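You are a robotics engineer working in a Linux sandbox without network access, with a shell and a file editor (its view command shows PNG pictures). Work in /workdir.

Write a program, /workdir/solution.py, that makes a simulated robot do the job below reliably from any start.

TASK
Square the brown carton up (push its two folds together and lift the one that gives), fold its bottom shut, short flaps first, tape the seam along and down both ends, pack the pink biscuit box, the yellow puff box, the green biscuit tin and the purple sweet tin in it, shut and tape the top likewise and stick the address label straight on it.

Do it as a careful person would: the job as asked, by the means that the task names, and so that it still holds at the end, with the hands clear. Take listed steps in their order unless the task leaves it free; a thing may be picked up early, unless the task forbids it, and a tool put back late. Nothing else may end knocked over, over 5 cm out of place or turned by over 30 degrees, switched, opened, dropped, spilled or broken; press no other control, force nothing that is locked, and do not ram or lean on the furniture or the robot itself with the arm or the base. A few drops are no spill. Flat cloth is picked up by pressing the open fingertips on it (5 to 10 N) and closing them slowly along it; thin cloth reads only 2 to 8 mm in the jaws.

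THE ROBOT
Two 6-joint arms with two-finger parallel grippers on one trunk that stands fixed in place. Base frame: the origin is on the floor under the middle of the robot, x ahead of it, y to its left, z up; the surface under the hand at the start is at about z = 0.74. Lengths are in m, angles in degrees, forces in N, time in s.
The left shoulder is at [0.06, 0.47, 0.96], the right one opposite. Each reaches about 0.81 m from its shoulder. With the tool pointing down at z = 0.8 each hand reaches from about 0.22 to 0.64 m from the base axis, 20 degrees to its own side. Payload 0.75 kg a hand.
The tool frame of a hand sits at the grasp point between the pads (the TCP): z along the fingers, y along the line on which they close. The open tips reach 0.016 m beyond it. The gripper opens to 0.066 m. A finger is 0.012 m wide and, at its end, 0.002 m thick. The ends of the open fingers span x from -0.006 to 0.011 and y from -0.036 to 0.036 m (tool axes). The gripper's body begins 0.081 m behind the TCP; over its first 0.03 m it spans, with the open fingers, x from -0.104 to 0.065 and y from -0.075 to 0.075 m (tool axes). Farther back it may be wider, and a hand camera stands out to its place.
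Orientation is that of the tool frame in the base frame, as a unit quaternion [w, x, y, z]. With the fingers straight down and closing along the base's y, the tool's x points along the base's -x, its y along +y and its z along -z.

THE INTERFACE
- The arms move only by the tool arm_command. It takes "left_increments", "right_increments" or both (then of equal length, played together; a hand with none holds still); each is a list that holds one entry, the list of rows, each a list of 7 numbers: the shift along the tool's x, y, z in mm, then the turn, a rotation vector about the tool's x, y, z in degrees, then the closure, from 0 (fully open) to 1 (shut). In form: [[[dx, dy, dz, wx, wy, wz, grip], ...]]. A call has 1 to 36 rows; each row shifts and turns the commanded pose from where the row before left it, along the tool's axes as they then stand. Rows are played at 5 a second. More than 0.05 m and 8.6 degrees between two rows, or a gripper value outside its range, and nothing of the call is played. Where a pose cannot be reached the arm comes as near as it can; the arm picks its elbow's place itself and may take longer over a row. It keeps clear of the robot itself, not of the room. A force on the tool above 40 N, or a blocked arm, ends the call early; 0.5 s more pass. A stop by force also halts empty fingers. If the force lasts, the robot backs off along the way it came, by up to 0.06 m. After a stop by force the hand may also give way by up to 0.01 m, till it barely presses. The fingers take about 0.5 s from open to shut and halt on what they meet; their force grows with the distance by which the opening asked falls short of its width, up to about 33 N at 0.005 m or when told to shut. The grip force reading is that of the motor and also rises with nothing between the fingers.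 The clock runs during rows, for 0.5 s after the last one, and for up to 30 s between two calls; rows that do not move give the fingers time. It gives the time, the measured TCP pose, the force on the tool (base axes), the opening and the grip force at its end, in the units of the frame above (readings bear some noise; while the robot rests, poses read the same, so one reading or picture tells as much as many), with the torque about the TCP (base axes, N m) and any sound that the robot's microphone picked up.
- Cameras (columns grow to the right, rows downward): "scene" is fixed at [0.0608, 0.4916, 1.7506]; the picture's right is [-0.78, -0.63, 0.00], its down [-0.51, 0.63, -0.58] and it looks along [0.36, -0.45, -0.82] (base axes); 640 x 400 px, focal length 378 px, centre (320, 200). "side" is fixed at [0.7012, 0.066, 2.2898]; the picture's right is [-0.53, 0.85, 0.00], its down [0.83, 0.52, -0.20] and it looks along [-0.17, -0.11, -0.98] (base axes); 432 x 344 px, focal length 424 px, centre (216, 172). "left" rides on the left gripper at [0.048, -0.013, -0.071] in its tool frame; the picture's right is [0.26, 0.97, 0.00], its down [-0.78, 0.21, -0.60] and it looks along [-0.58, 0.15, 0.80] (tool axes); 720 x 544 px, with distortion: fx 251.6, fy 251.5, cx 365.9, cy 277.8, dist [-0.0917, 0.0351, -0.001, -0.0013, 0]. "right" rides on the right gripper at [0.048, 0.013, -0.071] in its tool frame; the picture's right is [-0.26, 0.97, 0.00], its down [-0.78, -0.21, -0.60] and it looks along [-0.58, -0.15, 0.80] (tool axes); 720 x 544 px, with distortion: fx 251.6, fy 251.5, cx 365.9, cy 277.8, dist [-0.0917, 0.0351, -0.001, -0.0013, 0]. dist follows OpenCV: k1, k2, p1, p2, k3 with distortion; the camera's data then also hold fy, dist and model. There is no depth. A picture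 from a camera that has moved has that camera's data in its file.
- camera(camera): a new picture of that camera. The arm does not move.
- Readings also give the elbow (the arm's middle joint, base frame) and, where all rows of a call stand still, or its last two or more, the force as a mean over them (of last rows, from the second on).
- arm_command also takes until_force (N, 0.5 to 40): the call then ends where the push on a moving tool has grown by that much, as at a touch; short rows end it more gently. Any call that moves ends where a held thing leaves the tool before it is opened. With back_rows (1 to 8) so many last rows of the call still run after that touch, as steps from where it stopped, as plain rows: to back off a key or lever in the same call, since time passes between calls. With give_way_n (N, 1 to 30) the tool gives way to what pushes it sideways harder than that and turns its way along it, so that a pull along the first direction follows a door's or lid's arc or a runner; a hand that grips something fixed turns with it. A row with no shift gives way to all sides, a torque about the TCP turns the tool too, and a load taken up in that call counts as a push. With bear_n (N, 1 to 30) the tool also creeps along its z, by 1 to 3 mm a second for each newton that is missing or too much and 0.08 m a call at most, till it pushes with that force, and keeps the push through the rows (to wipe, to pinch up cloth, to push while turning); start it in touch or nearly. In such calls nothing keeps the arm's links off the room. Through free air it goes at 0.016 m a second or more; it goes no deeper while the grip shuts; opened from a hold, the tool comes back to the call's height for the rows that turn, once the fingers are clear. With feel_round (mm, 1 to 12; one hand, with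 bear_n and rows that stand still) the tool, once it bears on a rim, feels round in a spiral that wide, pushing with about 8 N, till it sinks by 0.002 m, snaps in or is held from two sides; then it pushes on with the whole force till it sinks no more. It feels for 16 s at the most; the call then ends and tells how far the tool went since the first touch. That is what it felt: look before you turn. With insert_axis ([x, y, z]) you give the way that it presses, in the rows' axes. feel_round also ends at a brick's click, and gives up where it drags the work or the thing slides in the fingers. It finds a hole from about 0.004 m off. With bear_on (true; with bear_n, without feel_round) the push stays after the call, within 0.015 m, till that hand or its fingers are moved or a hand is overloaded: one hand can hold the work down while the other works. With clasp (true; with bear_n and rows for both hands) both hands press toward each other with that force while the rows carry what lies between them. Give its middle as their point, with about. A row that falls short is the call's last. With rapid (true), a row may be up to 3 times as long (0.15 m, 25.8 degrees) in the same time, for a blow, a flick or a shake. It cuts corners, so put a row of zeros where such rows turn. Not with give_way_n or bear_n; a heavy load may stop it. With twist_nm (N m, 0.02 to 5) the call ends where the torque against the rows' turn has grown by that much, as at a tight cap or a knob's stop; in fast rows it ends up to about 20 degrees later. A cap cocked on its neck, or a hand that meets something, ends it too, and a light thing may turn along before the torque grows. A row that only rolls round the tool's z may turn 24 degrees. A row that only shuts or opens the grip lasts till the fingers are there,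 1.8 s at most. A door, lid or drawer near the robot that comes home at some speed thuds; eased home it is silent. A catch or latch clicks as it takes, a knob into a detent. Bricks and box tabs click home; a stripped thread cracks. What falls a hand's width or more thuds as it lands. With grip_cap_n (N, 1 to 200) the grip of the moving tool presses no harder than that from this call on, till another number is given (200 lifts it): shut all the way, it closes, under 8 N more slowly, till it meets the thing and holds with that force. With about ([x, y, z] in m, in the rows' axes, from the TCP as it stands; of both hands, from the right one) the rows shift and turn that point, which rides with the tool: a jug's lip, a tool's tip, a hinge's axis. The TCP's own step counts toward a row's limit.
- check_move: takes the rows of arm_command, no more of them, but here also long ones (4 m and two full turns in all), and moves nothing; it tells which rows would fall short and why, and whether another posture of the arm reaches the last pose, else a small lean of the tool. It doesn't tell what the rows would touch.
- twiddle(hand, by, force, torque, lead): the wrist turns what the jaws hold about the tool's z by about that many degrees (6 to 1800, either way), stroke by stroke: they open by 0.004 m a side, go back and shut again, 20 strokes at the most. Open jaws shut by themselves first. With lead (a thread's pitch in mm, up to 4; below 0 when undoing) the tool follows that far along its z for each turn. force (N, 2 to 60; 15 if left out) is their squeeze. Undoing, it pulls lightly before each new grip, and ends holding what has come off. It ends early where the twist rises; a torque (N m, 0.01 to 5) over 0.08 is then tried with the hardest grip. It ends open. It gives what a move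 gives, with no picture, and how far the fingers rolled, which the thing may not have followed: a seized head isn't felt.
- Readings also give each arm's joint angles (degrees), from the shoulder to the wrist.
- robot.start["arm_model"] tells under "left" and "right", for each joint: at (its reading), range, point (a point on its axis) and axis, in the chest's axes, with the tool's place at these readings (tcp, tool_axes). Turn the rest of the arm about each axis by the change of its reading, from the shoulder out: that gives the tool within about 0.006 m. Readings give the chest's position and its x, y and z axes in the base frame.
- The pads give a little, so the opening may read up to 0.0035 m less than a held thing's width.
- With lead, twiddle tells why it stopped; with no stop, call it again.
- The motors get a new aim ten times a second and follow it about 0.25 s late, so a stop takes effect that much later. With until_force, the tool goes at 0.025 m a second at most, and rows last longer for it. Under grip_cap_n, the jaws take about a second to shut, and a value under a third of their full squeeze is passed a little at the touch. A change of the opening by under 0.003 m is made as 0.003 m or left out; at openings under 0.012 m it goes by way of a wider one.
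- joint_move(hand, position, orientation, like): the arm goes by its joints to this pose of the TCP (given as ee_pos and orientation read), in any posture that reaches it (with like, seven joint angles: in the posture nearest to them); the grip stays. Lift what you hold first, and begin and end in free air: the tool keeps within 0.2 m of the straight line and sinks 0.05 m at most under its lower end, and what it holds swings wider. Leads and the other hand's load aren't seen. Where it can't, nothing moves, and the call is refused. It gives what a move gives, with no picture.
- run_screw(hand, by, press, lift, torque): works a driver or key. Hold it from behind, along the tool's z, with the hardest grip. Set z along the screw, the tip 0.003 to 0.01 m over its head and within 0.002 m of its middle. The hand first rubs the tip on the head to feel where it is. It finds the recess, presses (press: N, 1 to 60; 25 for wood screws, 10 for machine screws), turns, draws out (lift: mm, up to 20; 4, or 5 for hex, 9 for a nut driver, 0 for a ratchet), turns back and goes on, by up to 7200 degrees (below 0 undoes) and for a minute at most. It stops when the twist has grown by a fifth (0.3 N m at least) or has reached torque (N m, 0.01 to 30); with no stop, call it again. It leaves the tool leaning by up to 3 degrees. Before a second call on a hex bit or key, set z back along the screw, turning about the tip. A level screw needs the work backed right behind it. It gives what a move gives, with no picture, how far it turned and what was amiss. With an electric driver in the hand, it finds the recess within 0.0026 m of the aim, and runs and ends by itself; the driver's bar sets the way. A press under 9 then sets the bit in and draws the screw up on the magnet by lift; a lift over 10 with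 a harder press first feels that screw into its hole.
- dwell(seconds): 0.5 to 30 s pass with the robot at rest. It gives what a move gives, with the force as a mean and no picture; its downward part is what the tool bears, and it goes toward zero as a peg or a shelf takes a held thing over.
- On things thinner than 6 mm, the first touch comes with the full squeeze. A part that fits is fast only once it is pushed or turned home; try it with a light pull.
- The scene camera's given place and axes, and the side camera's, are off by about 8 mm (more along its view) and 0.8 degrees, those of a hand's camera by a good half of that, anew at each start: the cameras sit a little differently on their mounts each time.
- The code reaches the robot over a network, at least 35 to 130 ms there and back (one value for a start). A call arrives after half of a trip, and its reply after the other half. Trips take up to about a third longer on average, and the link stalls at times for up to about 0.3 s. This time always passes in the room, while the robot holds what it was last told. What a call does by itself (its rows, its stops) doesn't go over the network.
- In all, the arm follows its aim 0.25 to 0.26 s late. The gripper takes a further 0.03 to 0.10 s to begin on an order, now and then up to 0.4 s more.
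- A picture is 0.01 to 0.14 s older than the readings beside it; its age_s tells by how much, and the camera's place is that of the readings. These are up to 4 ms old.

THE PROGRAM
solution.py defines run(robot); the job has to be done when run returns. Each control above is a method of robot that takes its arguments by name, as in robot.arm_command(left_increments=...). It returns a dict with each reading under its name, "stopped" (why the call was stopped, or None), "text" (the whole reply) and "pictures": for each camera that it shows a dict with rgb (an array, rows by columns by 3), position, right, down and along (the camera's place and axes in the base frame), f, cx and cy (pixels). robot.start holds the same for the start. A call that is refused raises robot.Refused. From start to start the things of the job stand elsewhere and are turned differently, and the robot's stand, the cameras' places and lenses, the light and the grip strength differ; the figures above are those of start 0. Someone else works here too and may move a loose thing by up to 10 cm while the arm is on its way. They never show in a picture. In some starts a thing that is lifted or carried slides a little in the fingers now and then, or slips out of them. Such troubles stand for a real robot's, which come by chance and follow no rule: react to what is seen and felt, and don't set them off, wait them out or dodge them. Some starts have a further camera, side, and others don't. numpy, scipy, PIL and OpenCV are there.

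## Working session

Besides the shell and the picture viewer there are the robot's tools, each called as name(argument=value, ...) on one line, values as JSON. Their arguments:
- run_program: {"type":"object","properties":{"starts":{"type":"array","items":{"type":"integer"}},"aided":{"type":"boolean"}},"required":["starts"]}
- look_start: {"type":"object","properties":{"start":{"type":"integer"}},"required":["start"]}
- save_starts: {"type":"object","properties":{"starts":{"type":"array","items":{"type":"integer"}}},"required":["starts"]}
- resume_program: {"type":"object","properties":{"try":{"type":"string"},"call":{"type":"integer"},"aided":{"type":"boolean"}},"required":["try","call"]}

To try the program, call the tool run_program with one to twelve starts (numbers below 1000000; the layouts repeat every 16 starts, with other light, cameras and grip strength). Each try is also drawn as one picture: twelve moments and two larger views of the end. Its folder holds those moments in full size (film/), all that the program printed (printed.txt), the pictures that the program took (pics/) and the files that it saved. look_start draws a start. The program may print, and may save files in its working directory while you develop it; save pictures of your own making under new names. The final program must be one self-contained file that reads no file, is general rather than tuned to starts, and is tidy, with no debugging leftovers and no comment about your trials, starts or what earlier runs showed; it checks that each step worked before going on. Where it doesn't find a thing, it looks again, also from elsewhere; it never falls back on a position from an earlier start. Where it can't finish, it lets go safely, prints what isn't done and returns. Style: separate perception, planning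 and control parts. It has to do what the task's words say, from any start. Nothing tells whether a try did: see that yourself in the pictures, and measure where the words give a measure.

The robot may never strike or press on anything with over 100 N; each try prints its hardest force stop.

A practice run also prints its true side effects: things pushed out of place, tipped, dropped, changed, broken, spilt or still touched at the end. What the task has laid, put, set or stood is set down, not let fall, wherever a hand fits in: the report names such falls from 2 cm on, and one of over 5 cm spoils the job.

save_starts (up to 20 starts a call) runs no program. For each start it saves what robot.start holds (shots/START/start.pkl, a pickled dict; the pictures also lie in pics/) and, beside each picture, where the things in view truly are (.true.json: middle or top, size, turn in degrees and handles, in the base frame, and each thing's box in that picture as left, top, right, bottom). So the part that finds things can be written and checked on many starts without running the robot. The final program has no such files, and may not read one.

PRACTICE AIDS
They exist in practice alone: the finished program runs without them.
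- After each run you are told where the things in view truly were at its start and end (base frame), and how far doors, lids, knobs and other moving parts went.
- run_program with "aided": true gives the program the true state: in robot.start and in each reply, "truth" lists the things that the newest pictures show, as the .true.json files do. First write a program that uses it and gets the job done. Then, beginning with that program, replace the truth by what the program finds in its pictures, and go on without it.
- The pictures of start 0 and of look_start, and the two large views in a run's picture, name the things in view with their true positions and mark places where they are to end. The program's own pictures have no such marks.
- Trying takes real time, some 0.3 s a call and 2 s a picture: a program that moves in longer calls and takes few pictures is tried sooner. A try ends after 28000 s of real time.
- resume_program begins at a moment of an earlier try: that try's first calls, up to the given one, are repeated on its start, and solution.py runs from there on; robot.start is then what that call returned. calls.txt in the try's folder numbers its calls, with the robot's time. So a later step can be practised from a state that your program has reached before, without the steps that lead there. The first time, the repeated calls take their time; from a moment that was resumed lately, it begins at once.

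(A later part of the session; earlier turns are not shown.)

View /workdir/v/a.png

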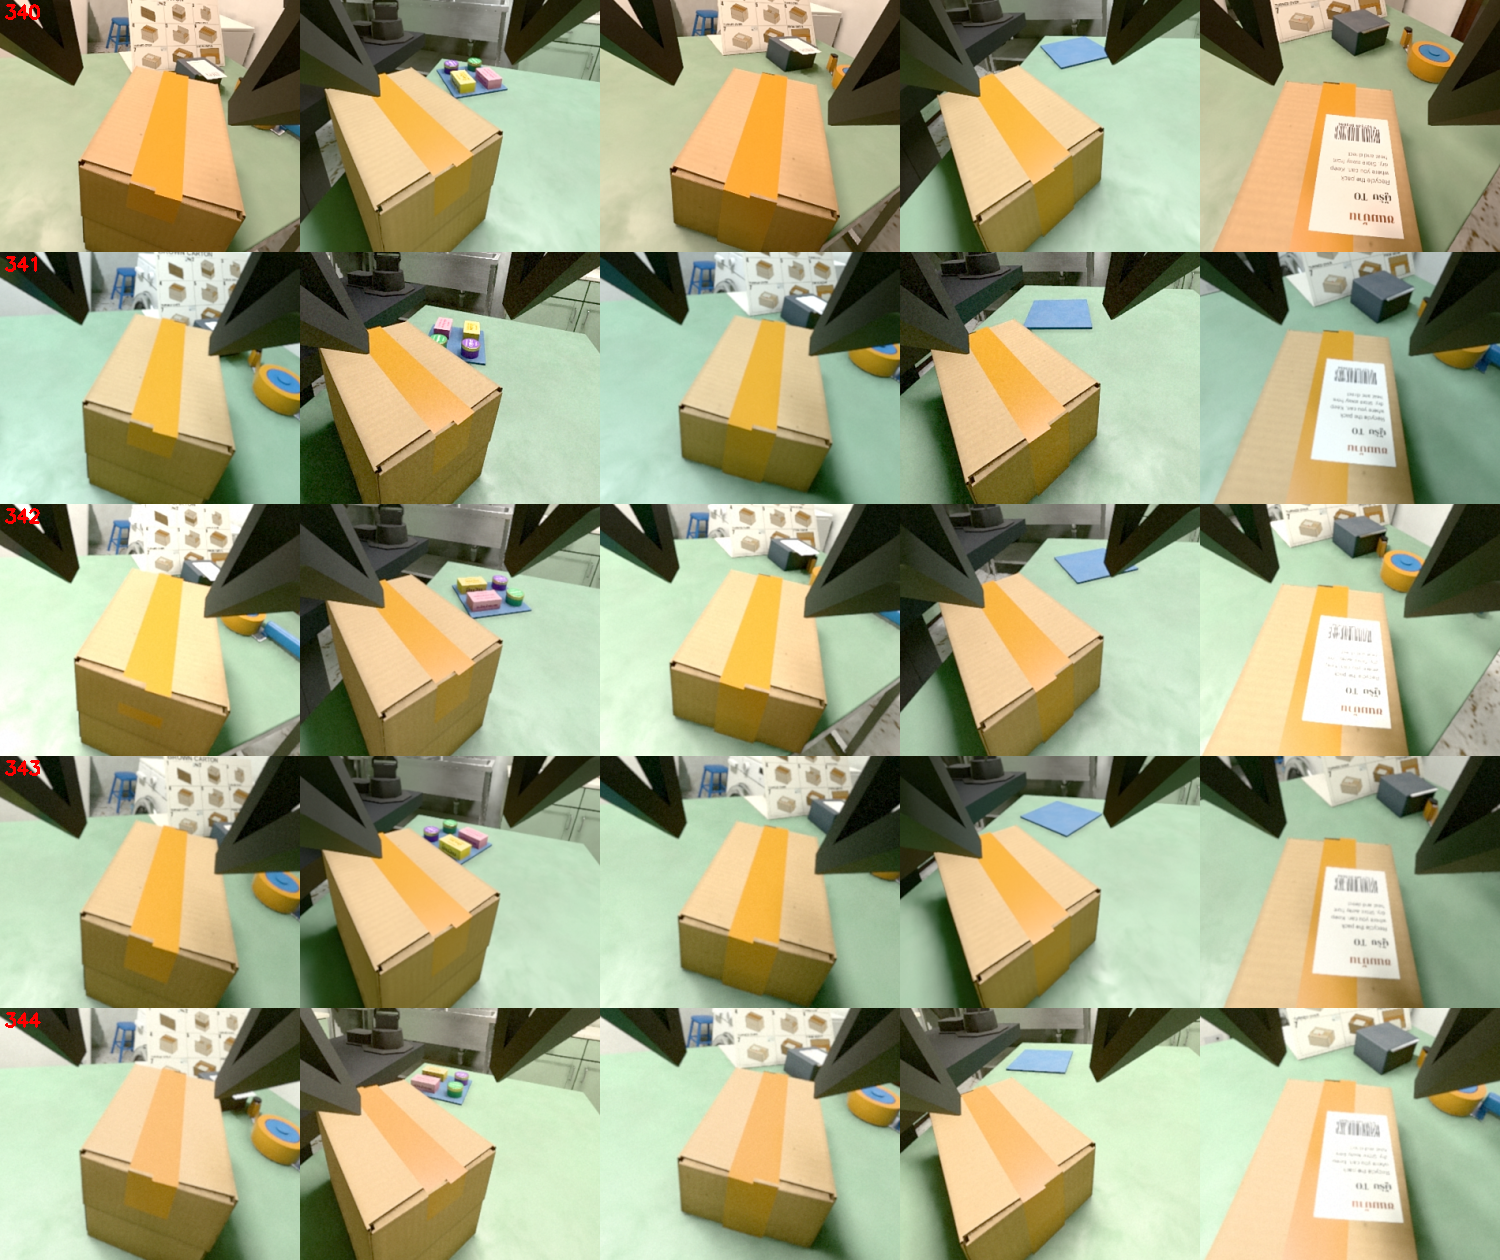

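View /workdir/v/b.png

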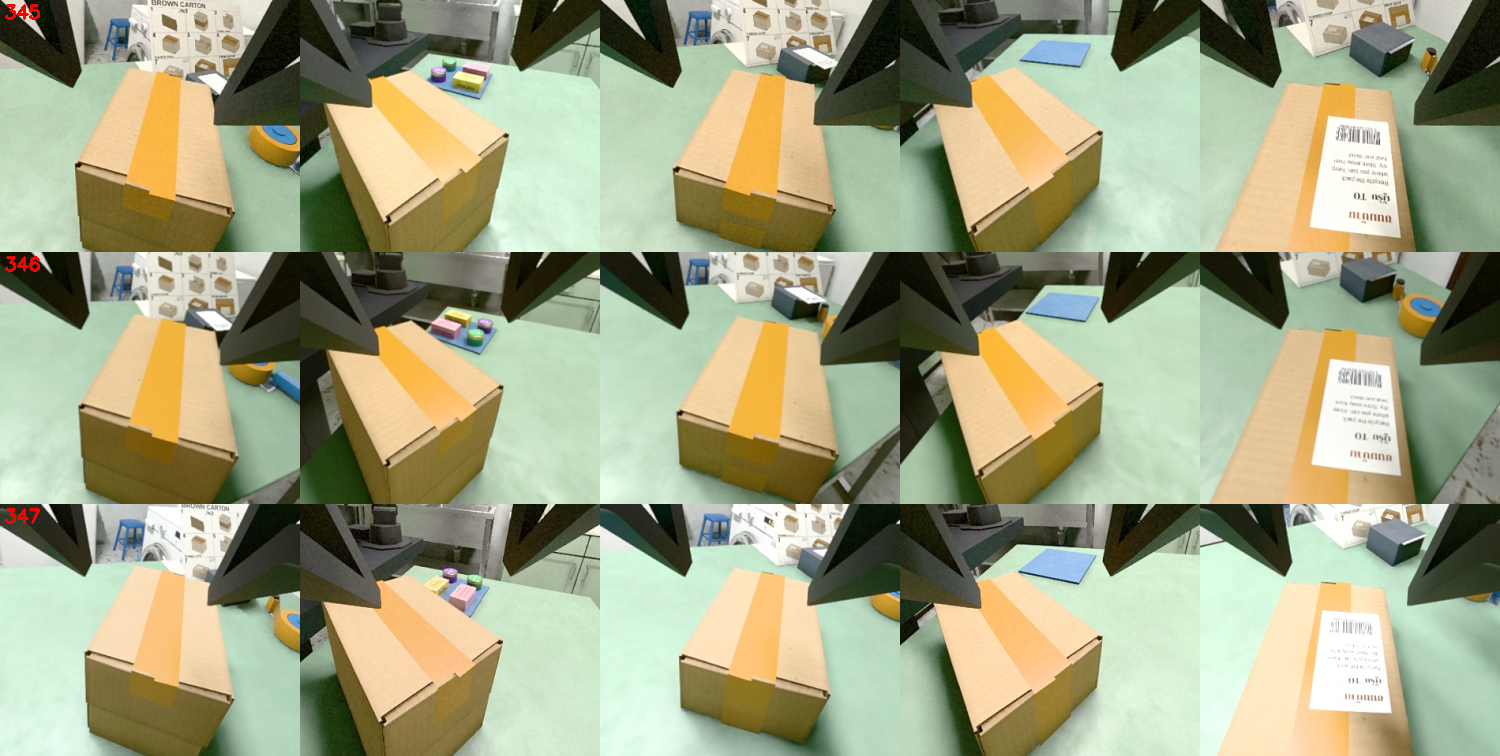

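View /workdir/v/c.png

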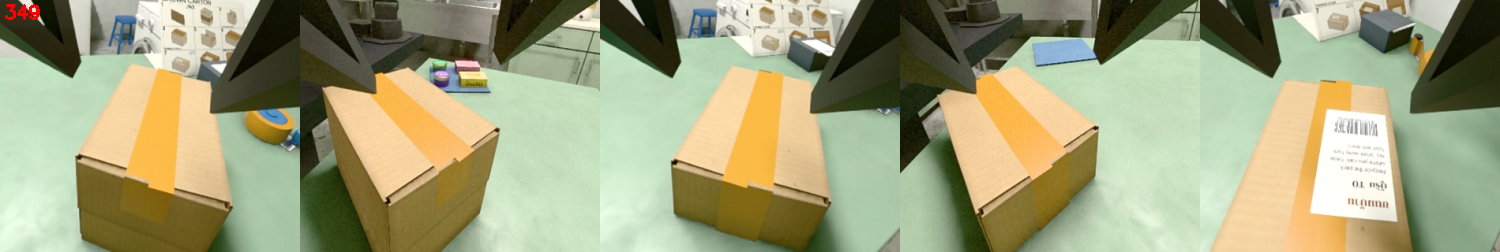

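```bash
cd /workdir/dev; sed -n 356,405p d_job.py; sed -n 438,492p d_job.py; grep -n "def find_gun" -B2 -A45 b_vision.py; grep -n "def gun_shape" -A14 b_vision.py a_geom.py; grep -n "^GUN_" *.py | grep -v "^final"
```

```text
    def tape_seam(self):
        body, shut = self.body, (90, 90, 95, 95)
        self.tidy_gun()
        carton = self.see_carton(self.carton.with_flaps(45, 45, 95, 95), spread=(3, 12, 12, 0, 0))
        if min(carton.flaps[:2]) > 78 and self.seam_is_taped():
            return
        if not is_near(carton.middle, TAPING_PLACE, 0.03, 10):
            self.drag_carton(TAPING_PLACE)
        rim = self.carton.rim
        body.approach(0.1, {"left": OPEN}, left=[rim @ astride_seam(up) for up in (0.09, 0.03, 0)])
        body.press(left=-12 * Z)
        body.move(0.05, left=rim @ astride_seam(0))
        require((self.left.pose - self.left.goal)[2, 3] < 0.014, "the long flaps do not go down")
        self.expect(self.carton.with_flaps(*shut))
        rim = self.see_carton(spread=(2, 0, 0, 0, 0), hands=["right"]).rim
        self.take_gun()
        self.lanes.rotate(-self.lane_tried)
        self.lane_tried = True
        self.run_tape(rim)
        self.put_gun_back()
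        self.tidy_gun()
        require(self.seam_is_taped(), "the tape does not cover the seam and both ends")

    def take_gun(self):
        body, right = self.body, self.right
        for _ in range(3):
            gun = self.see_thing(GUN)
            require(lies_properly(gun), "the tape gun does not lie on its proper side")
            grasp, above = gun_grasp(gun, right.offsets)
            raising = gun_raising(shifted(gun, -0.05 * X))
            body.approach(0.1, {"right": closure(0.05)},
                          right=[above, blend(above, grasp, 0.45), grasp, *raising, raised(raising[-1], 0.15)])
            seen = find_thing(body.views("right")[0], GUN, gun)
            if seen is not None and is_near(seen, gun, 0.014, 5):
                break
            body.move(0.1, right=above)
        else:
            raise Trouble("the tape gun is not seen under the fingers")
        body.move(0.06, right=gun_grasp(blend(gun, seen, 0.5), right.offsets)[0])
        self.gun_home = shifted(gun, -np.clip(gun[1, 3] + 0.375, 0, 0.02) * Y)
        body.hold(5, cap=FIRM, right=SHUT)
        require(0.019 < right.width < 0.026, "the handle of the tape gun is not in the fingers")
        right.held = GUN_OUTLINE
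        body.move(0.05, right=raising[0])
        right.load = (0.25, np.zeros(3))
        body.move(0.1, right=raising[1:])
        right.load = GUN_LOAD
        body.move(0.12, right=raised(raising[-1], 0.15))
        require(0.02 < right.width < 0.0227, "the tape gun does not sit straight in the fingers")


    def run_tape(self, rim):
        """Roll the tape up the right end, along the seam and down the left end, and cut it by tipping the gun."""
        body, right = self.body, self.right
        wall, top = END_WALL + ROLLER_RADIUS, 0.0015 + ROLLER_RADIUS
        lane = rim @ pose((self.lanes[0], 0, 0)) @ GUN_DROOP
        straight, miss = right.width, np.zeros(3)

        def roll(speed, along, up, *way, end=0):
            """Pressing on an end wall levers the jaws open; the opening tells how far the gun has turned in them."""
            twist = pose(R=rot_z(end * np.clip((right.width - straight) / OPENING_PER_TWIST, 0, 14)))
            body.press(right=rim[:3, :3] @ (0, along, up))
            body.move(speed, right=[lane @ shifted(with_roller(*place), -miss) @ inv(twist) for place in way])
            return at(inv(lane) @ right.pose @ twist, right.push_point) - (0, *way[-1][:2])

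        def along_end(end, *way):
            for off, up, pitch, force in way:
                error = roll(0.03, -end * force, 0, (end * (wall + off), up, pitch, 11 * (end > 0)), end=end)
                miss[:] = np.clip(miss + error * (0.7, 0, 0.5), -0.012, 0.012)

        def along_seam(*way):
            for y, pitch, down in way:
                error = roll(0.04, 3, -down, (y, top, pitch))
                require(error[2] > (-0.009 if y < 0.07 else -0.05), "the roller is not on top of the carton")
                miss[:] = np.clip((miss[0] + 0.7 * error[0], 0, -error[2]), -0.01, 0.012)

        right.push_point = at(inv(GUN_GRASP), ROLLER[:3, 3])
        body.approach(0.12, right=[lane @ with_roller(*place) for place in (
            (-0.15, 0.06, -45), (-0.14, -0.028, -76), (-wall, 0, -85), (-0.05, top, -25), (0.1, top, 0),
            (wall, 0, 35, 11))])
        body.press(left=rim[:3, :3] @ (0, -3, -18))
        body.hold(2, left=OPEN)
        along_end(-1, (0.008, -0.028, -76, 0), (0, -0.028, -76, 7), (0, -0.016, -81, 7), (0, -0.004, -85, 7))
        roll(0.03, 2, 2, (-wall, 0.012, -75), (-END_WALL - 0.004, top + 0.008, -50), end=-1)
        miss[1:] = 0
        roll(0.03, 1, 0, (-END_WALL + 0.006, top + 0.012, -38))
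        roll(0.03, 2, -3, (-END_WALL + 0.008, top, -35))
        along_seam((-0.095, -30, 9), (-0.05, -25, 9))
        body.press(left=0)
        body.move(0.08, left=rim @ astride_seam(0.025))
        body.move(0.08, {"left": POINTED}, left=[rim @ beside_seam(0.03), rim @ beside_seam(0.008)])
        body.press(left=-15 * Z)
        body.move(0.04, left=rim @ beside_seam(0))
        along_seam((0.01, -25, 9), (0.06, -22, 9), (0.1, -12, 9))
        roll(0.03, 0, 0, (0.11, top + 0.005, -5), (wall + 0.008, top + 0.003, 30, 9))
        along_end(1, (0.014, -0.002, 35, 0), (0.008, -0.004, 35, 0), (0, -0.005, 35, 7), (0, -0.014, 32, 7),
                  (0, -0.022, 28, 7), (0, -0.03, 24, 7))
        roll(0.02, -6, 0, (wall, -0.03, 0, 6), end=1)
        roll(0.04, 0, 0, (wall + 0.03, -0.03, 0), (wall + 0.03, 0.04, -10), end=1)
        body.press(left=0)
        body.move(0.1, left=rim @ beside_seam(0.05))
        body.move(0.06, right=rim @ with_roller(0, 0.09, -20))
        right.push_point = FINGERTIP

    def seam_is_taped(self):
b_vision.py:184:def gun_shape(T):
b_vision.py-185-    """The handle and the roll; the nose, the tape to it and the side plate count only once the gun has fallen."""
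b_vision.py-186-    solids = [block(T, (0.149, 0.0215, 0.026), (-0.079, -0.0175, 0)),
b_vision.py-187-              drum(T, (0.11, 0.11, 0.047), (0.035, 0.01, 0.002))]
b_vision.py-188-    if not lies_properly(T):
b_vision.py-189-        plate = ((-0.041, 0.022), (-0.041, -0.031), (0.133, -0.052), (0.138, -0.043), (0.064, 0.022))
b_vision.py-190-        solids += [block(T, (0.025, 0.025, 0.05), (0.137, -0.048, 0)),
b_vision.py-191-                   block(T @ pose((0.109, -0.011, 0.002), rot_z(-43)), (0.07, 0.002, 0.047)),
b_vision.py-192-                   at(T, np.array([(x, y, z) for x, y in plate for z in (-0.029, -0.026)]))]
b_vision.py-193-    return solids
b_vision.py-194-
b_vision.py-195-
b_vision.py-196-def lies_properly(T):
b_vision.py-197-    return T[2, 2] >= 0.98
b_vision.py-198-
b_vision.py:12:GUN_LYING, GUN_OVERTURNED = (pose((TABLE + 0.029) * Z, rot_x(roll)) for roll in (0, 180))
b_vision.py:13:GUN_ON_EDGE = [pose((TABLE + height) * Z, rot_x(roll) @ rot_z(pitch))
b_vision.py:15:GUN_LEANING = [pose((TABLE + 0.055) * Z, rot_x(roll)) for roll in (35, -35, 145, -145)]
b_zplan.py:108:GUN_GRASP = pose((-0.040, -0.018, 0.001), tool(0, 0, 180))
b_zplan.py:109:GUN_DROOP = pose((-0.001, 0, 0), rot_z(-1.3))       # makes up for how the gun hangs in the fingers along a seam
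b_zplan.py:110:GUN_NOSE, GUN_HUB = np.array((0.14, -0.051, -0.029)), np.array((0.035, 0.01, 0.002))
b_zplan.py:111:GUN_LOAD = (0.42, at(inv(GUN_GRASP), (0.02, 0, 0)))
b_zplan.py:112:GUN_OUTLINE = np.vstack([block(inv(GUN_GRASP), (0.03, 0.03, 0.056), ROLLER[:3, 3]),
x7.py:2:GUN_GRASP = pose((-0.056, -0.018, -0.013), tool(0, 0, 180))
x7.py:3:GUN_LOAD = (0.42, at(inv(GUN_GRASP), (0.02, 0, 0)))
x7.py:4:GUN_OUTLINE = np.vstack([block(inv(GUN_GRASP), (0.03, 0.03, 0.056), ROLLER[:3, 3]), *(solid[::3] for solid in gun_shape(inv(GUN_GRASP)))])
```

```bash
cd /workdir/dev; python3 - <<'E'
import cv2,glob,numpy as np
d='/workdir/runs/154_start348/pics/'
ims=[cv2.resize(np.uint8(255*(cv2.imread(d+f'{n}_right.png')[::-1,::-1]/255.)**0.75),None,fx=0.7,fy=0.7,interpolation=cv2.INTER_AREA) for n in (324,328,331,334,337,340)]
cv2.imwrite('/workdir/v/a.png',np.vstack([np.hstack(ims[:3]),np.hstack(ims[3:])]))
d='/workdir/runs/154_start342/'
P=sorted((int(f.split('/')[-1].split('_')[0]),f) for f in glob.glob(d+'pics/*.png') if '/000_' not in f)
ks=[i for i in range(1,len(P)-2) if P[i][0]-P[i-1][0]>=40 and 'right' in P[i][1] and P[i][0]>250]
print([P[k][0] for k in ks])
def first(i,h): return next(f for n,f in P[i+1:] if h in f.split('/')[-1])
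rows=[]
for h in ('left','right'):
    r=[]
    for k in ks:
        im=cv2.imread(first(k,h))[::-1,::-1][200:520,170:550]; r.append(np.uint8(255*(im/max(120,np.percentile(im,99.5))).clip(0,1)**0.8))
    rows.append(np.hstack(r))
cv2.imwrite('/workdir/v/b.png',np.vstack(rows))
E
sed -n 8,18p b_vision.py; sed -n 196,215p b_vision.py; grep -n "^def find_thing" -A32 b_vision.py;  grep -n "^def find_shape" -A50 b_vision.py; cat /workdir/runs/154_start348/pics/324_right.json
```

```text
[337, 448, 692, 859]
GOODS, GUN, LABEL = BOXES + TINS, "tape gun", "address label"
CARD, FLAP, HALF_LENGTH, HALF_WIDTH, HALF_HEIGHT, SHORT_DROP = 0.0035, 0.075, 0.11, 0.075, 0.048, 0.004
BOX_SIZE, TIN_SIZE, BOARD = (0.09, 0.052, 0.036), (0.056, 0.056, 0.037), 0.008
LABEL_SIZE, FEEDER_TOP = (0.114, 0.076, 0.0004), TABLE + 0.075
GUN_LYING, GUN_OVERTURNED = (pose((TABLE + 0.029) * Z, rot_x(roll)) for roll in (0, 180))
GUN_ON_EDGE = [pose((TABLE + height) * Z, rot_x(roll) @ rot_z(pitch))
               for height, roll, pitch in ((0.046, 90, 7), (0.05, -90, -22), (0.087, -90, 51))]
GUN_LEANING = [pose((TABLE + 0.055) * Z, rot_x(roll)) for roll in (35, -35, 145, -145)]
TABLE_TINT = np.array([-0.22, -0.2])      # log(red / green) and log(blue / green) in white light
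FLAT = 88.0                               # shear of the flat carton
WORK_AREA = np.array([(0.1, -0.7), (0.85, 0.7)])
def lies_properly(T):
    return T[2, 2] >= 0.98


def is_leaning(T):
    return 0.5 <= abs(T[2, 2]) < 0.98


def is_on_edge(T):
    return abs(T[2, 2]) < 0.5


class Carton:
    """The carton's place, its shear, and the angles of its upper flaps: near, far, left and right."""

    def __init__(self, stance, x, y, yaw, shear, flaps=(0, 0, 0, 0)):
        self.stance, self.x, self.y, self.yaw, self.shear = stance, x, y, yaw, shear
        self.flaps = np.array(flaps, float)

    @staticmethod
545:def find_thing(view, name, expected=None):
546-    if name in GOODS:
547-        place = find_goods(view, name, (TABLE + BOARD, TABLE), expected)
548-        return None if place is None else on_its_floor(view, name, place)
549-    if name == GUN:
550-        rests = (GUN_LYING, GUN_OVERTURNED, *GUN_ON_EDGE)
551-        return find_shape(view, [blue_or_orange], gun_shape, rests, 360, expected, sky_blue, GUN_LEANING)
552-    return find_shape(view, [white], label_shape, [pose(FEEDER_TOP * Z)], 180, expected)
553-
554-
555-def find_hanging_label(view, expected):
556-    """The frame of the label where the fingers hold it, with x toward its free end; or None."""
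557-    def shape(numbers):
558-        return label_shape(expected @ small_pose(numbers) @ pose(0.045 * X))
559-
560-    numbers, agree, clash = fit_outline([view], [white(view)], shape, np.zeros(6), (4, 4, 4, 6, 20, 6),
561-                                        reaches=(40, 24, 14, 8, 4, 3))
562-    return expected @ small_pose(numbers) if fits_well(agree, clash, 30) else None
563-
564-
565-def tape_cover(view, face, half):
566-    """For each 2 mm along a strip on a face: 1 if tape lies on it, 0 if it is bare, and nan if it can't be told."""
567-    red, blue = view.tint
568-    gold, lit, light = (from_above(view, image, face, (0.06, half), 0.002)
569-                        for image in (red - blue, view.lit, view.light))
570-    card = np.r_[0:10, 51:61]
571-    strip = slice(27, 34)
572-    clear = (lit[strip].min(axis=0) > 0.5) & (light[strip].max(axis=0) < 235) & (lit[card].mean(axis=0) > 0.3)
573-    richer = gold[strip].min(axis=0) - np.sum(gold[card] * lit[card], axis=0) / (lit[card].sum(axis=0) + 1e-6)
574-    faces_camera = unit(at(inv(face), view.pose[:3, 3]))[2] > 0.2
575-    return np.where(clear & faces_camera, richer > 0.12, np.nan)
438:def find_shape(view, colours, shape_at, rests, period, expected=None, telltale=None, leanings=()):
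439-    """The frame of a thing, or None.
440-
441-    The first of the colours is its own; the others may show on it too.
442-    Its rests are its frames at no shift and turn, the likeliest first; in the others it may rock a little.
443-    Its leanings are such frames from which it may be far off in height and tilt, as it lies propped on something.
444-    A telltale is a colour that only the first of its solids has.
445-    """
446-    own, *others = (colour(view) for colour in colours)
447-    evidence = np.max([own, *others], axis=0)
448-    marks = np.maximum(telltale(view), 0) if telltale else np.zeros_like(own)
449-    turns, found = range(-period // 2, period // 2, 15), []
450-    for rank, rest in enumerate([*rests, *leanings]):
451-        solids, propped = shape_at(rest), rank >= len(rests)
452-
453-        def moved(x, y, yaw, up=0, roll=0, pitch=0):
454-            return flat_pose(x, y, yaw, up) @ about(rest[:3, 3], rot_vec((roll, pitch, 0)))
455-
456-        def shape(numbers):
457-            motion = moved(*numbers)
458-            return [at(motion, solid) for solid in solids]
459-
460-        places = blobs(view, own, rest[2, 3], 4) + blobs(view, marks, rest[2, 3])
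461-        guesses = [[(*(place - (rot_z(yaw) @ part.mean(axis=0))[:2]), yaw, 0, 0, 0) for yaw in turns]
462-                   for place in places for part in solids[:2]]
463-        starts = [best_overlap([view], [evidence + 4 * marks], shape, turned, (0.012, 0.012, 8, 0, 0, 0))
464-                  for turned in guesses]
465-        if expected is not None:
466-            starts.append((*expected[:2, 3], heading(expected[:3, 0]), 0, 0, 0))
467-        spread = np.array((0.02, 0.02, 8, 0.02, 16, 16) if propped else (0.01, 0.01, 8, 0.005, 4, 4) if rank else
468-                          (0.01, 0.01, 8, 0, 0, 0))
469-        for start in starts:
470-            numbers, agree, clash = fit_outline([view], [evidence], shape, start, spread, reaches=(20, 12, 8, 4, 3))
471-            shares = [share_of(view, image, part) for image, part in zip([marks, own][not telltale:], shape(numbers))]
472-            frame = moved(*numbers[:2], wrap(numbers[2], period), *numbers[3:] * propped) @ rest
473-            possible = np.all(np.abs(numbers[3:]) <= 3.3 * spread[3:]) and is_leaning(frame) == propped
474-            if possible and fits_well(agree, clash, 40 if propped else 25) and min(shares) > 0.15:
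475-                found.append((agree - 2 * clash - 8 * np.sqrt(rank), frame))
476-        if any(score > 60 for score, _ in found):
477-            break
478-    return max(found, key=lambda entry: entry[0])[1] if found else None
479-
480-
481-def in_sight(view, solid):
482-    pixels, hulls = hulls_of(view, [solid])
483-    return (paint([pixels[hulls[0]]], view.light.shape) > 0) & ~view.hidden
484-
485-
486-def share_of(view, evidence, solid):
487-    """How much of what is in sight of a solid shows the evidence."""
488-    inside = in_sight(view, solid)
{"position": [0.3436, -0.4239, 1.013], "right": [0.2181, 0.9756, 0.0263], "down": [0.7098, -0.177, 0.6818], "along": [0.6699, -0.13, -0.7311], "f": 251.6, "cx": 365.9, "cy": 277.8, "fy": 251.5, "dist": [-0.0917, 0.0351, -0.001, -0.0013, 0], "model": "radial", "age_s": 0.032}
```

View /workdir/v/a.png

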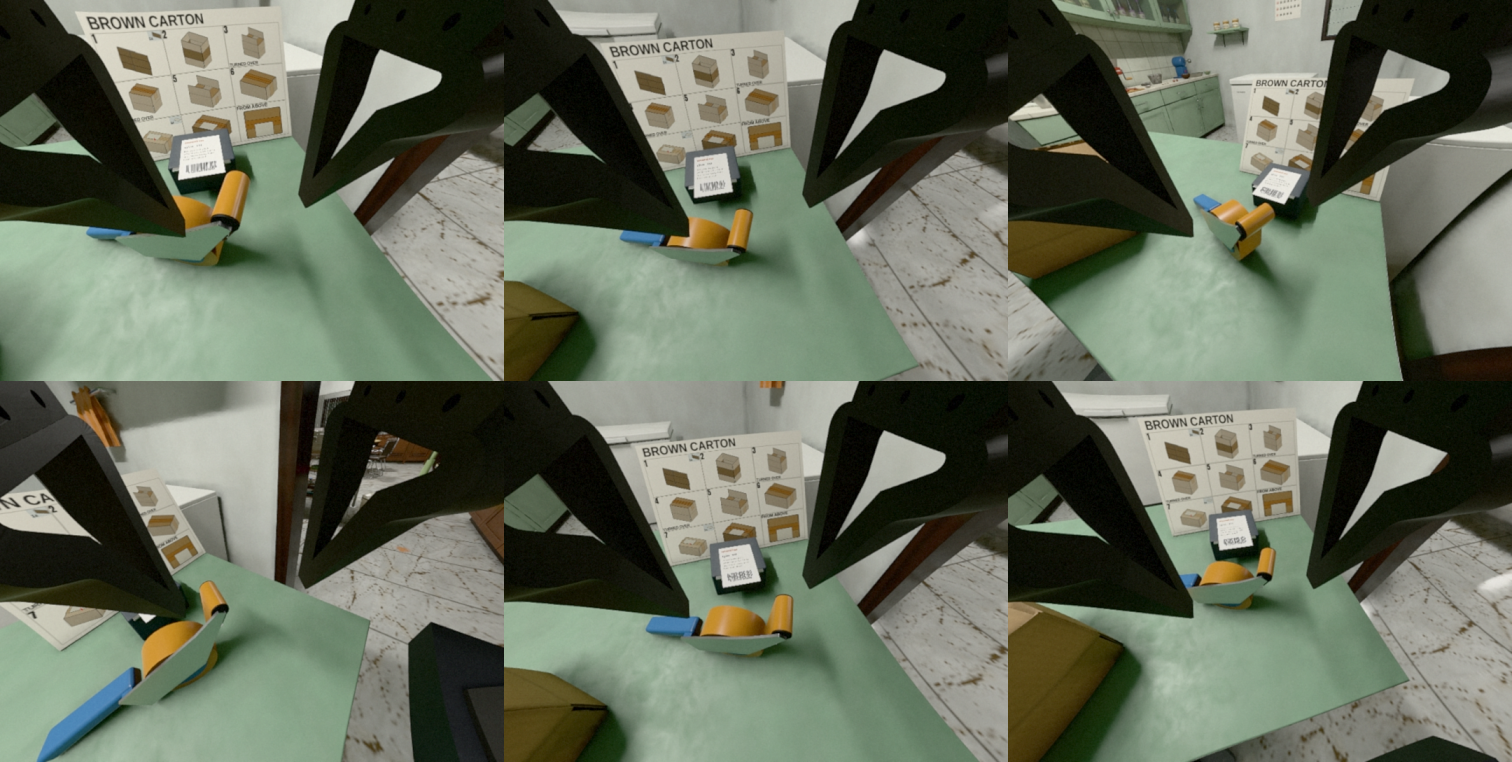

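View /workdir/v/b.png

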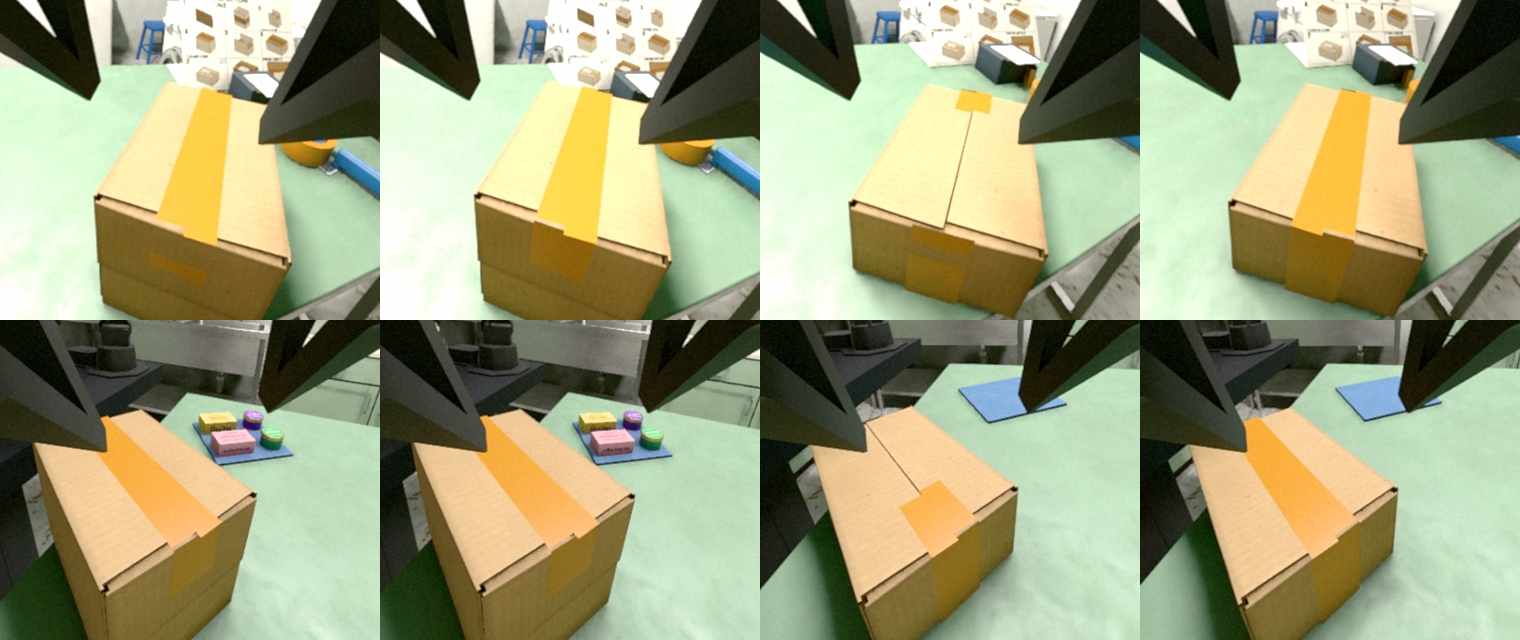

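```bash
cd /workdir/dev; grep -n "^class View" -A62 b_vision.py; grep -n "^def blue_or_orange" -B22 -A22 b_vision.py; grep -n "^class Outline" -A75 b_vision.py; grep -n "^def fits_well" -A8 b_vision.py; grep -n "^def fit_outline" -A32 b_vision.py; ls q3[0-9].py q4*.py | xargs grep -l gunset; grep -n "gunset" q*.py | head
```

```text
28:class View:
29-    """A hand camera's picture, freed of distortion, with the joint readings that place it."""
30-
31-    def __init__(self, picture, arm, in_the_way=()):
32-        self.arm, self.read, self.in_the_way = arm, arm.read.copy(), in_the_way
33-        self.focal = np.array([picture["f"], picture["fy"]])
34-        self.centre = np.array([picture["cx"], picture["cy"]])
35-        lens = np.c_[np.r_[np.diag(self.focal), [[0, 0]]], np.r_[self.centre, 1]]
36-        rgb = cv2.undistort(np.ascontiguousarray(picture["rgb"]), lens, np.asarray(picture["dist"], float))
37-        rgb = cv2.GaussianBlur(rgb.astype(np.float32), (0, 0), 0.8) + 6
38-        self.light = rgb.mean(axis=2)
39-        self.brightness = self.light / np.percentile(self.light, 99.5)
40-        self.raw_tint = np.log(rgb[..., ::2] / rgb[..., 1:2])
41-
42-    @property
43-    def pose(self):
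44-        return forward(self.arm.hand, self.read + self.arm.offsets) @ self.arm.mount
45-
46-    @property
47-    def tint(self):
48-        unclipped = np.clip((258 - self.light[..., None]) / 25, 0, 1)
49-        return np.moveaxis(self.raw_tint - unclipped * self.arm.cast.astype(np.float32), 2, 0)
50-
51-    @property
52-    def hidden(self):
53-        ahead = [solid[at(inv(self.pose), solid)[:, 2] > 0.04] for solid in self.in_the_way]
54-        hulls = [cv2.convexHull(np.float32(self.project(solid)))[:, 0] for solid in ahead if len(solid)]
55-        return (paint(hulls, self.light.shape) > 0) | self.arm.blind
56-
57-    @property
58-    def lit(self):
59-        return np.clip((self.light - 24) / 22, 0, 1) * ~self.hidden
60-
61-    def project(self, points, camera=None):
62-        camera = self.pose if camera is None else camera
63-        local = (points - camera[:3, 3]) @ camera[:3, :3]
64-        return self.centre + self.focal * local[..., :2] / np.maximum(local[..., 2:], 0.02)
65-
66-    def at_height(self, pixel, z):
67-        ray = self.pose[:3, :3] @ np.r_[(pixel - self.centre) / self.focal, 1]
68-        return self.pose[:3, 3] + ray * (z - self.pose[2, 3]) / min(ray[2], -0.05)
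69-
70-
71-def sample(image, pixels):
72-    return map_coordinates(image, [pixels[..., 1], pixels[..., 0]], order=1)
73-
74-
75-def learn_camera(arm, views):
76-    """A camera's colour cast from the table's green, and the part of its picture that the fingers hide."""
77-    tints = np.vstack([view.raw_tint[::6, ::6][view.light[::6, ::6] > 80] for view in views])
78-    table = TABLE_TINT
79-    for width in (0.2, 0.15, 0.1, 0.07, 0.07):
80-        table = np.median(tints[np.linalg.norm(tints - table, axis=1) < width], axis=0)
81-    arm.cast = table - TABLE_TINT
82-    dark = np.uint8(np.percentile([view.light for view in views], 65, axis=0) < 50)
83-    arm.blind = cv2.dilate(cv2.morphologyEx(dark, cv2.MORPH_OPEN, np.ones((5, 5))), np.ones((9, 9))) > 0
84-
85-
86-# Colour evidence: +1 on the thing, -1 on its surroundings, 0 where the picture doesn't tell.
87-
88-def brown(view):
89-    red, blue = view.tint
90-    return ramp(np.minimum(red + 0.01, -0.1 - blue), 0.12) * view.lit
101-
102-
103-def golden(view):
104-    red, blue = view.tint
105-    return ramp(np.minimum(red + 0.58, -0.6 - blue), 0.12) * view.lit
106-
107-
108-def purple(view):
109-    red, blue = view.tint
110-    return ramp(np.minimum(red - 0.03, blue - 0.2), 0.12) * view.lit
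111-
112-
113-def deep_green(view):
114-    red, blue = view.tint
115-    return ramp(np.minimum(-0.5 - red, 0.1 - blue), 0.12) * view.lit
116-
117-
118-def sky_blue(view):
119-    red, blue = view.tint
120-    return ramp(np.minimum(blue - 0.1, -0.2 - red), 0.12) * view.lit
121-
122-
123:def blue_or_orange(view):
124-    """Grey tells nothing here: it may be the tape gun's side plate."""
125-    red, blue = view.tint
126-    orange = ramp(np.minimum(red + 0.03, -0.08 - blue), 0.12) * view.lit
127-    return np.maximum(sky_blue(view), orange) * np.clip((np.hypot(red, blue) - 0.1) / 0.06, 0, 1)
128-
129-
130-def white(view):
131-    red, blue = view.tint
132-    return ramp(np.minimum(view.brightness - 0.68, np.minimum(red + 0.14, blue + 0.22)), 0.08) * ~view.hidden
133-
134-
135-def glare(view):
136-    red, blue = view.tint
137-    pale = np.minimum(0.12 - np.abs(red - 0.03), 0.2 - np.abs(blue))
138-    return ramp(np.minimum(view.brightness - 0.8, pale), 0.06) * ~view.hidden
139-
140-
141-def well_lit(colour, view):
142-    return np.minimum(colour(view), ramp(view.brightness - 0.4, 0.08) * ~view.hidden)
143-
144-
145-def block(T, size, centre=(0, 0, 0)):
284:class Outline:
285-    """Points along a model's outline in a view, each matched with the nearest edge of the evidence."""
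286-
287-    def __init__(self, view, evidence, solids, camera, reach):
288-        pixels, hulls = hulls_of(view, solids, camera)
289-        first, second = np.concatenate(hulls), np.concatenate([np.roll(hull, -1) for hull in hulls])
290-        side = pixels[second] - pixels[first]
291-        length = np.linalg.norm(side, axis=1)
292-        counts = np.where(length > 3, np.minimum(np.ceil(length / 6), 80), 0).astype(int)
293-        edge = np.repeat(np.arange(len(first)), counts)
294-        share = np.concatenate([(np.arange(n) + 0.5) / max(n, 1) for n in counts])[:, None]
295-        point = pixels[first[edge]] + share * side[edge]
296-        normal = side[edge, ::-1] * (1, -1) / length[edge, None]
297-        inside = np.all((point > 8) & (point < np.array(evidence.shape[::-1]) - 8), axis=1)
298-        free = inside & (sample(paint([pixels[h] for h in hulls], evidence.shape), point + 2 * normal) == 0)
299-        edge, share, point, normal = edge[free], share[free], point[free], normal[free]
300-
301-        steps = np.arange(-reach - 4, reach + 5)
302-        profile = sample(evidence, point[:, None] + steps[:, None] * normal[:, None])
303-        count = 2 * reach + 2
304-        window = [profile[:, k:k + count] for k in range(8)]
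305-        crossing = (window[3] > 0) & (window[4] <= 0) & (sum(window[:3]) > 1.0) & (sum(window[5:]) < -1.0)
306-        offset = steps[3:3 + count] + window[3] / np.maximum(window[3] - window[4], 1e-6)
307-        nearest = np.where(crossing, np.abs(offset), np.inf).argmin(axis=1)[:, None]
308-        found, offset = (np.take_along_axis(a, nearest, 1)[:, 0] for a in (crossing, offset))
309-        self.agree = int(np.sum(found & (np.abs(offset) < 2.5)))
310-        self.clash = int(np.sum(~(found & (np.abs(offset) < 2.5))
311-                                & ((profile[:, reach] < -0.6) | (profile[:, reach + 8] > 0.6))))
312-        self.first, self.second = first[edge[found]], second[edge[found]]
313-        self.share, self.normal = share[found], normal[found]
314-        self.target = point[found] + offset[found, None] * self.normal
315-
316-    def misses(self, pixels):
317-        point = pixels[self.first] * (1 - self.share) + pixels[self.second] * self.share
318-        return np.sum((point - self.target) * self.normal, axis=1)
319-
320-
321-def fit_outline(views, evidence, shape, start, spread, cameras=None, reaches=(24, 14, 8, 4, 3)):
322-    """The numbers that lay a shape's outline on the edges seen, and how many points agree and clash."""
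323-    start, spread = np.asarray(start, float), np.asarray(spread, float)
324-    free = np.flatnonzero(spread)
325-    fixed_cameras = [view.pose for view in views]
326-    cameras = cameras or (lambda numbers: fixed_cameras)
327-
328-    def numbers_of(steps):
329-        return start + np.bincount(free, steps * spread[free], len(start))
330-
331-    def outlines_of(numbers, reach):
332-        return [Outline(view, image, shape(numbers), camera, reach)
333-                for view, image, camera in zip(views, evidence, cameras(numbers))]
334-
335-    def misses(steps):
336-        numbers = numbers_of(steps)
337-        corners = np.vstack(shape(numbers))
338-        return np.concatenate([outline.misses(view.project(corners, camera))
339-                               for outline, view, camera in zip(outlines, views, cameras(numbers))])
340-
341-    steps = np.zeros(len(free))
342-    for reach in reaches:
343-        outlines, noise = outlines_of(numbers_of(steps), reach), max(1.0, reach / 5)
344-        for _ in range(3):
345-            miss = misses(steps)
346-            slope = np.array([misses(steps + 0.01 * e) - miss for e in np.eye(len(free))]) / 0.01
347-            weighted = slope / (noise ** 2 + miss ** 2) / 8
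348-            steps = steps - np.linalg.solve(weighted @ slope.T + np.eye(len(free)), weighted @ miss + steps)
349-    outlines = outlines_of(numbers_of(steps), 4)
350-    return numbers_of(steps), sum(o.agree for o in outlines), sum(o.clash for o in outlines)
351-
352-
353-def best_overlap(views, evidence, shape, candidates, steps):
354-    """The best of some candidates by how much of the evidence they cover, improved by a pattern search."""
355-    small = [cv2.resize(image, None, fx=0.25, fy=0.25, interpolation=cv2.INTER_AREA) for image in evidence]
356-    cameras = [view.pose for view in views]
357-
358-    def overlap(numbers):
359-        solids, total = shape(numbers), 0.0
386:def fits_well(agree, clash, least=40):
387-    return agree >= least and clash <= 0.35 * agree
388-
389-
390-def calibrate(views):
391-    """Find both arms' joint offsets and camera mounts from views of the flat carton, and return that carton."""
392-    arms = list(dict.fromkeys(view.arm for view in views))
393-    for arm in arms:
394-        learn_camera(arm, [view for view in views if view.arm is arm])
321:def fit_outline(views, evidence, shape, start, spread, cameras=None, reaches=(24, 14, 8, 4, 3)):
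322-    """The numbers that lay a shape's outline on the edges seen, and how many points agree and clash."""
323-    start, spread = np.asarray(start, float), np.asarray(spread, float)
324-    free = np.flatnonzero(spread)
325-    fixed_cameras = [view.pose for view in views]
326-    cameras = cameras or (lambda numbers: fixed_cameras)
327-
328-    def numbers_of(steps):
329-        return start + np.bincount(free, steps * spread[free], len(start))
330-
331-    def outlines_of(numbers, reach):
332-        return [Outline(view, image, shape(numbers), camera, reach)
333-                for view, image, camera in zip(views, evidence, cameras(numbers))]
334-
335-    def misses(steps):
336-        numbers = numbers_of(steps)
337-        corners = np.vstack(shape(numbers))
338-        return np.concatenate([outline.misses(view.project(corners, camera))
339-                               for outline, view, camera in zip(outlines, views, cameras(numbers))])
340-
341-    steps = np.zeros(len(free))
342-    for reach in reaches:
343-        outlines, noise = outlines_of(numbers_of(steps), reach), max(1.0, reach / 5)
344-        for _ in range(3):
345-            miss = misses(steps)
346-            slope = np.array([misses(steps + 0.01 * e) - miss for e in np.eye(len(free))]) / 0.01
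347-            weighted = slope / (noise ** 2 + miss ** 2) / 8
348-            steps = steps - np.linalg.solve(weighted @ slope.T + np.eye(len(free)), weighted @ miss + steps)
349-    outlines = outlines_of(numbers_of(steps), 4)
350-    return numbers_of(steps), sum(o.agree for o in outlines), sum(o.clash for o in outlines)
351-
352-
353-def best_overlap(views, evidence, shape, candidates, steps):
q22.py:17:pickle.dump(sets,open('gunset.pkl','wb')); print(len(sets),sum(s[2] for s in sets))
q23.py:4:sets=pickle.load(open('gunset.pkl','rb')); mode=sys.argv[1]; runs={}; res=Counter(); t0=time.time(); out=[]
q24.py:3:sets=pickle.load(open('gunset.pkl','rb')); runs={}; out=[]; part=int(sys.argv[1])
```

```bash
cd /workdir/dev; grep -n "^class Arm" -A30 c_control.py | head -50; grep -n "def views" -A14 c_control.py; grep -n "^def postures" -A6 a_geom.py; sed -n 353,385p b_vision.py; sed -n 486,492p b_vision.py;  grep -n "^def blobs" -A14 b_vision.py; cat q24.py; cat q22.py
```

```text
29:class Arm:
30-    """One arm: its calibration, its last readings and the command that it holds."""
31-
32-    def __init__(self, hand):
33-        self.hand = hand
34-        self.offsets = np.zeros(6)
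35-        self.mount = camera_mount(hand)
36-        self.cast = np.zeros(2)
37-        self.blind = np.False_
38-        self.read = None
39-        self.aim = None
40-        self.command = None
41-        self.synced = False
42-        self.lean = np.zeros(6)
43-        self.grip = OPEN
44-        self.load = NO_LOAD
45-        self.held = NOTHING
46-        self.push = np.zeros(3)
47-        self.push_point = FINGERTIP
48-        self.width = FULL_OPENING
49-
50-    def take_readings(self, reply):
51-        joints = np.array(reply[self.hand + "_joint angles"], float)[[0, 1, 3, 4, 5, 6]]
52-        J = jacobian(self.hand, joints)[:3]
53-        miss = np.array(reply[self.hand + "_ee_pos"]) - forward(self.hand, joints)[:3, 3]
54-        self.read = joints + np.degrees(J.T @ np.linalg.solve(J @ J.T + 0.01 * np.eye(3), miss))
55-        self.width = reply[self.hand + "_width"]
56-
57-    @property
58-    def joints(self):
59-        return self.read + self.offsets
134:    def views(self, *hands):
135-        self.play({hand: [self.arms[hand].aim] for hand in hands})
136-        return [View(self.robot.camera(camera=hand)["pictures"][hand], self.arms[hand],
137-                     [at(self.other(hand).pose, part) for part in (HAND_OUTLINE, self.other(hand).held)])
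138-                for hand in hands]
139-
140-    def place(self, hand, T):
141-        """Go to a pose by a joint move, after which the commanded pose is known exactly."""
142-        arm = self.arms[hand]
143-        q = inverse(hand, T, arm.joints)
144-        lean = np.clip((q - arm.joints) / 0.3, -1, 1)
145-        command = arm.command_for(q, lean)
146-        x, y, z, w = Rotation.from_matrix(command[:3, :3]).as_quat()
147-        like = np.insert(q - arm.offsets, 2, 0.0)
148-        self.note(self.robot.joint_move(hand=hand, position=command[:3, 3].tolist(),
154:def postures(hand, T):
155-    """The joint angles for a tool pose, with the wrist plain and flipped; none if the pose is too far."""
156-    s, R = SIDE[hand], T[:3, :3]
157-    w = T[:3, 3] - HAND_LENGTH * R[:, 2] - shoulder(hand)
158-    c = (w @ w - UPPER_ARM ** 2 - FOREARM ** 2) / (2 * UPPER_ARM * FOREARM)
159-    if abs(c) > 1:
160-        return []
def best_overlap(views, evidence, shape, candidates, steps):
    """The best of some candidates by how much of the evidence they cover, improved by a pattern search."""
    small = [cv2.resize(image, None, fx=0.25, fy=0.25, interpolation=cv2.INTER_AREA) for image in evidence]
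    cameras = [view.pose for view in views]

    def overlap(numbers):
        solids, total = shape(numbers), 0.0
        for view, image, camera in zip(views, small, cameras):
            pixels, hulls = hulls_of(view, solids, camera)
            total += float(np.vdot(image, paint([pixels[h] - 1.5 for h in hulls], image.shape, 0.25)))
        return total

    score, best = max(((overlap(c), np.asarray(c, float)) for c in candidates), key=lambda pair: pair[0])
    for scale in (1.0, 0.5, 0.25):
        for _ in range(12):
            before = score
            for step in (sign * scale * row for row in np.diag(steps) if row.any() for sign in (1, -1)):
                trial = overlap(best + step)
                if trial > score:
                    score, best = trial, best + step
            if score == before:
                break
    return best


def blobs(view, evidence, z, count=3):
    """Where the largest patches of evidence lie on the table, if they are at a height z."""
    mask = cv2.morphologyEx(np.uint8(evidence > 0.3), cv2.MORPH_OPEN, np.ones((3, 3)))
    _, _, stats, centres = cv2.connectedComponentsWithStats(cv2.morphologyEx(mask, cv2.MORPH_CLOSE, np.ones((7, 7))))
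    places = [view.at_height(centres[k], z)[:2] for k in 1 + np.argsort(-stats[1:, 4]) if stats[k, 4] > 60]
    return [p for p in places if np.all((p > WORK_AREA[0]) & (p < WORK_AREA[1]))][:count]


def share_of(view, evidence, solid):
    """How much of what is in sight of a solid shows the evidence."""
    inside = in_sight(view, solid)
    return np.sum(evidence[inside] > 0.3) / (inside.sum() + 100)


def from_above(view, image, frame, half, step):
378:def blobs(view, evidence, z, count=3):
379-    """Where the largest patches of evidence lie on the table, if they are at a height z."""
380-    mask = cv2.morphologyEx(np.uint8(evidence > 0.3), cv2.MORPH_OPEN, np.ones((3, 3)))
381-    _, _, stats, centres = cv2.connectedComponentsWithStats(cv2.morphologyEx(mask, cv2.MORPH_CLOSE, np.ones((7, 7))))
382-    places = [view.at_height(centres[k], z)[:2] for k in 1 + np.argsort(-stats[1:, 4]) if stats[k, 4] > 60]
383-    return [p for p in places if np.all((p > WORK_AREA[0]) & (p < WORK_AREA[1]))][:count]
384-
385-
386-def fits_well(agree, clash, least=40):
387-    return agree >= least and clash <= 0.35 * agree
388-
389-
390-def calibrate(views):
391-    """Find both arms' joint offsets and camera mounts from views of the flat carton, and return that carton."""
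392-    arms = list(dict.fromkeys(view.arm for view in views))
exec(open('dv.py').read())
from collections import Counter
sets=pickle.load(open('gunset.pkl','rb')); runs={}; out=[]; part=int(sys.argv[1])
seen=Counter(); sel=[]
for i,s in enumerate(sets):
    if s[2]:
        seen[s[0]]+=1
        if (seen[s[0]]<=14 or s[0].startswith('123')) and s[0][:3] not in ('115','120'): sel.append(s)
    elif i%5==0 and s[3]: sel.append(s)
def quality(view,ev,solids):
    px,hs=hulls_of(view,solids); m=paint([px[h] for h in hs],ev.shape); near=cv2.dilate(m,np.ones((41,41)))>0
    return np.sum(ev[m>0])/(np.sum(np.maximum(ev[near],0))+300)
for d,n,fallen,t,c in sel[part::2]:
    R=runs.get(d) or runs.setdefault(d,Run(d)); view=R.view(n)
    if t is None:
        T=flat_pose(0.383,-0.366,-71,0)@GUN_OVERTURNED if n<520 else flat_pose(0.427,-0.351,8,0)@GUN_OVERTURNED if n<530 else flat_pose(0.40,-0.478,41,0)@GUN_ON_EDGE[1]
        t=dict(centre=T[:3,3],handles=[at(T,(-0.094,-0.018,0))],tilt=np.degrees(np.arccos(T[2,2])))
    if c is not None: view.in_the_way=[*view.in_the_way,*Carton(c[0],*c[1][:4],c[1][4:]).solids()]
    own=blue_or_orange(view); marks=np.maximum(sky_blue(view),0); turns=range(-180,180,15); H=[]
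    fo=fit_outline
    def spy(views,ev,shape,*a,**k):
        x,ag,cl=fo(views,ev,shape,*a,**k); rest=[c.cell_contents for c in shape.__closure__ if isinstance(c.cell_contents,np.ndarray)][0]; T=flat_pose(*x[:3],0)@rest
        ok=np.linalg.norm(T[:3,3]-t['centre'])<0.025 and np.linalg.norm(at(T,(-0.094,-0.018,0))-t['handles'][0])<0.035 and (t['tilt']<20)==(T[2,2]>0.5) and (t['tilt']>160)==(T[2,2]<-0.5)
        H.append((rest is not GUN_LYING,ok,ag,cl,quality(view,own,shape(x)),share_of(view,marks,[shape(x)[0]]),share_of(view,own,[shape(x)[1]]),*x[:3])); return x,ag,cl
    fit_outline=spy; find_thing(view,GUN); fit_outline=fo
    out.append((d[:3],n,t['tilt'],np.array(H,float).reshape(-1,10)))
pickle.dump(out,open(f'hyp{part}.pkl','wb'))
exec(open('dv.py').read())
import time
sets=[]
for d in sorted(glob.glob('/workdir/runs/1[0-2][0-9]_*/')):
    try: L=open(d+'log.txt').read().split('\n'); R=Run(d.split('/')[-2])
    except Exception as e: continue
    ns=[int(l.split()[1]) for l in L if l.startswith('    thing') and 'tape gun' in l]
    states=sorted(int(f.split('_')[-1][:-4]) for f in glob.glob(d+'state_[0-9]*.pkl'))
    for n in ns:
        if n not in R.vs or n not in R.pic: continue
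        t=R.vs[n]['truth'].get('blue tape gun')
        fallen=(t is not None and t['tilt']>5) or (d.endswith('123_start211/') and n>480)
        k=[s for s in states if s<=n]
        if not k: continue
        c=revive(pickle.load(open(d+f'state_{k[-1]:03d}.pkl','rb'))[2]).carton
        sets.append((d.split('/')[-2],n,fallen,t,None if c is None else (c.stance,c.numbers)))
pickle.dump(sets,open('gunset.pkl','wb')); print(len(sets),sum(s[2] for s in sets))
from collections import Counter
print(Counter((s[0],None if s[3] is None else round(s[3]['tilt'])) for s in sets if s[2]))
```

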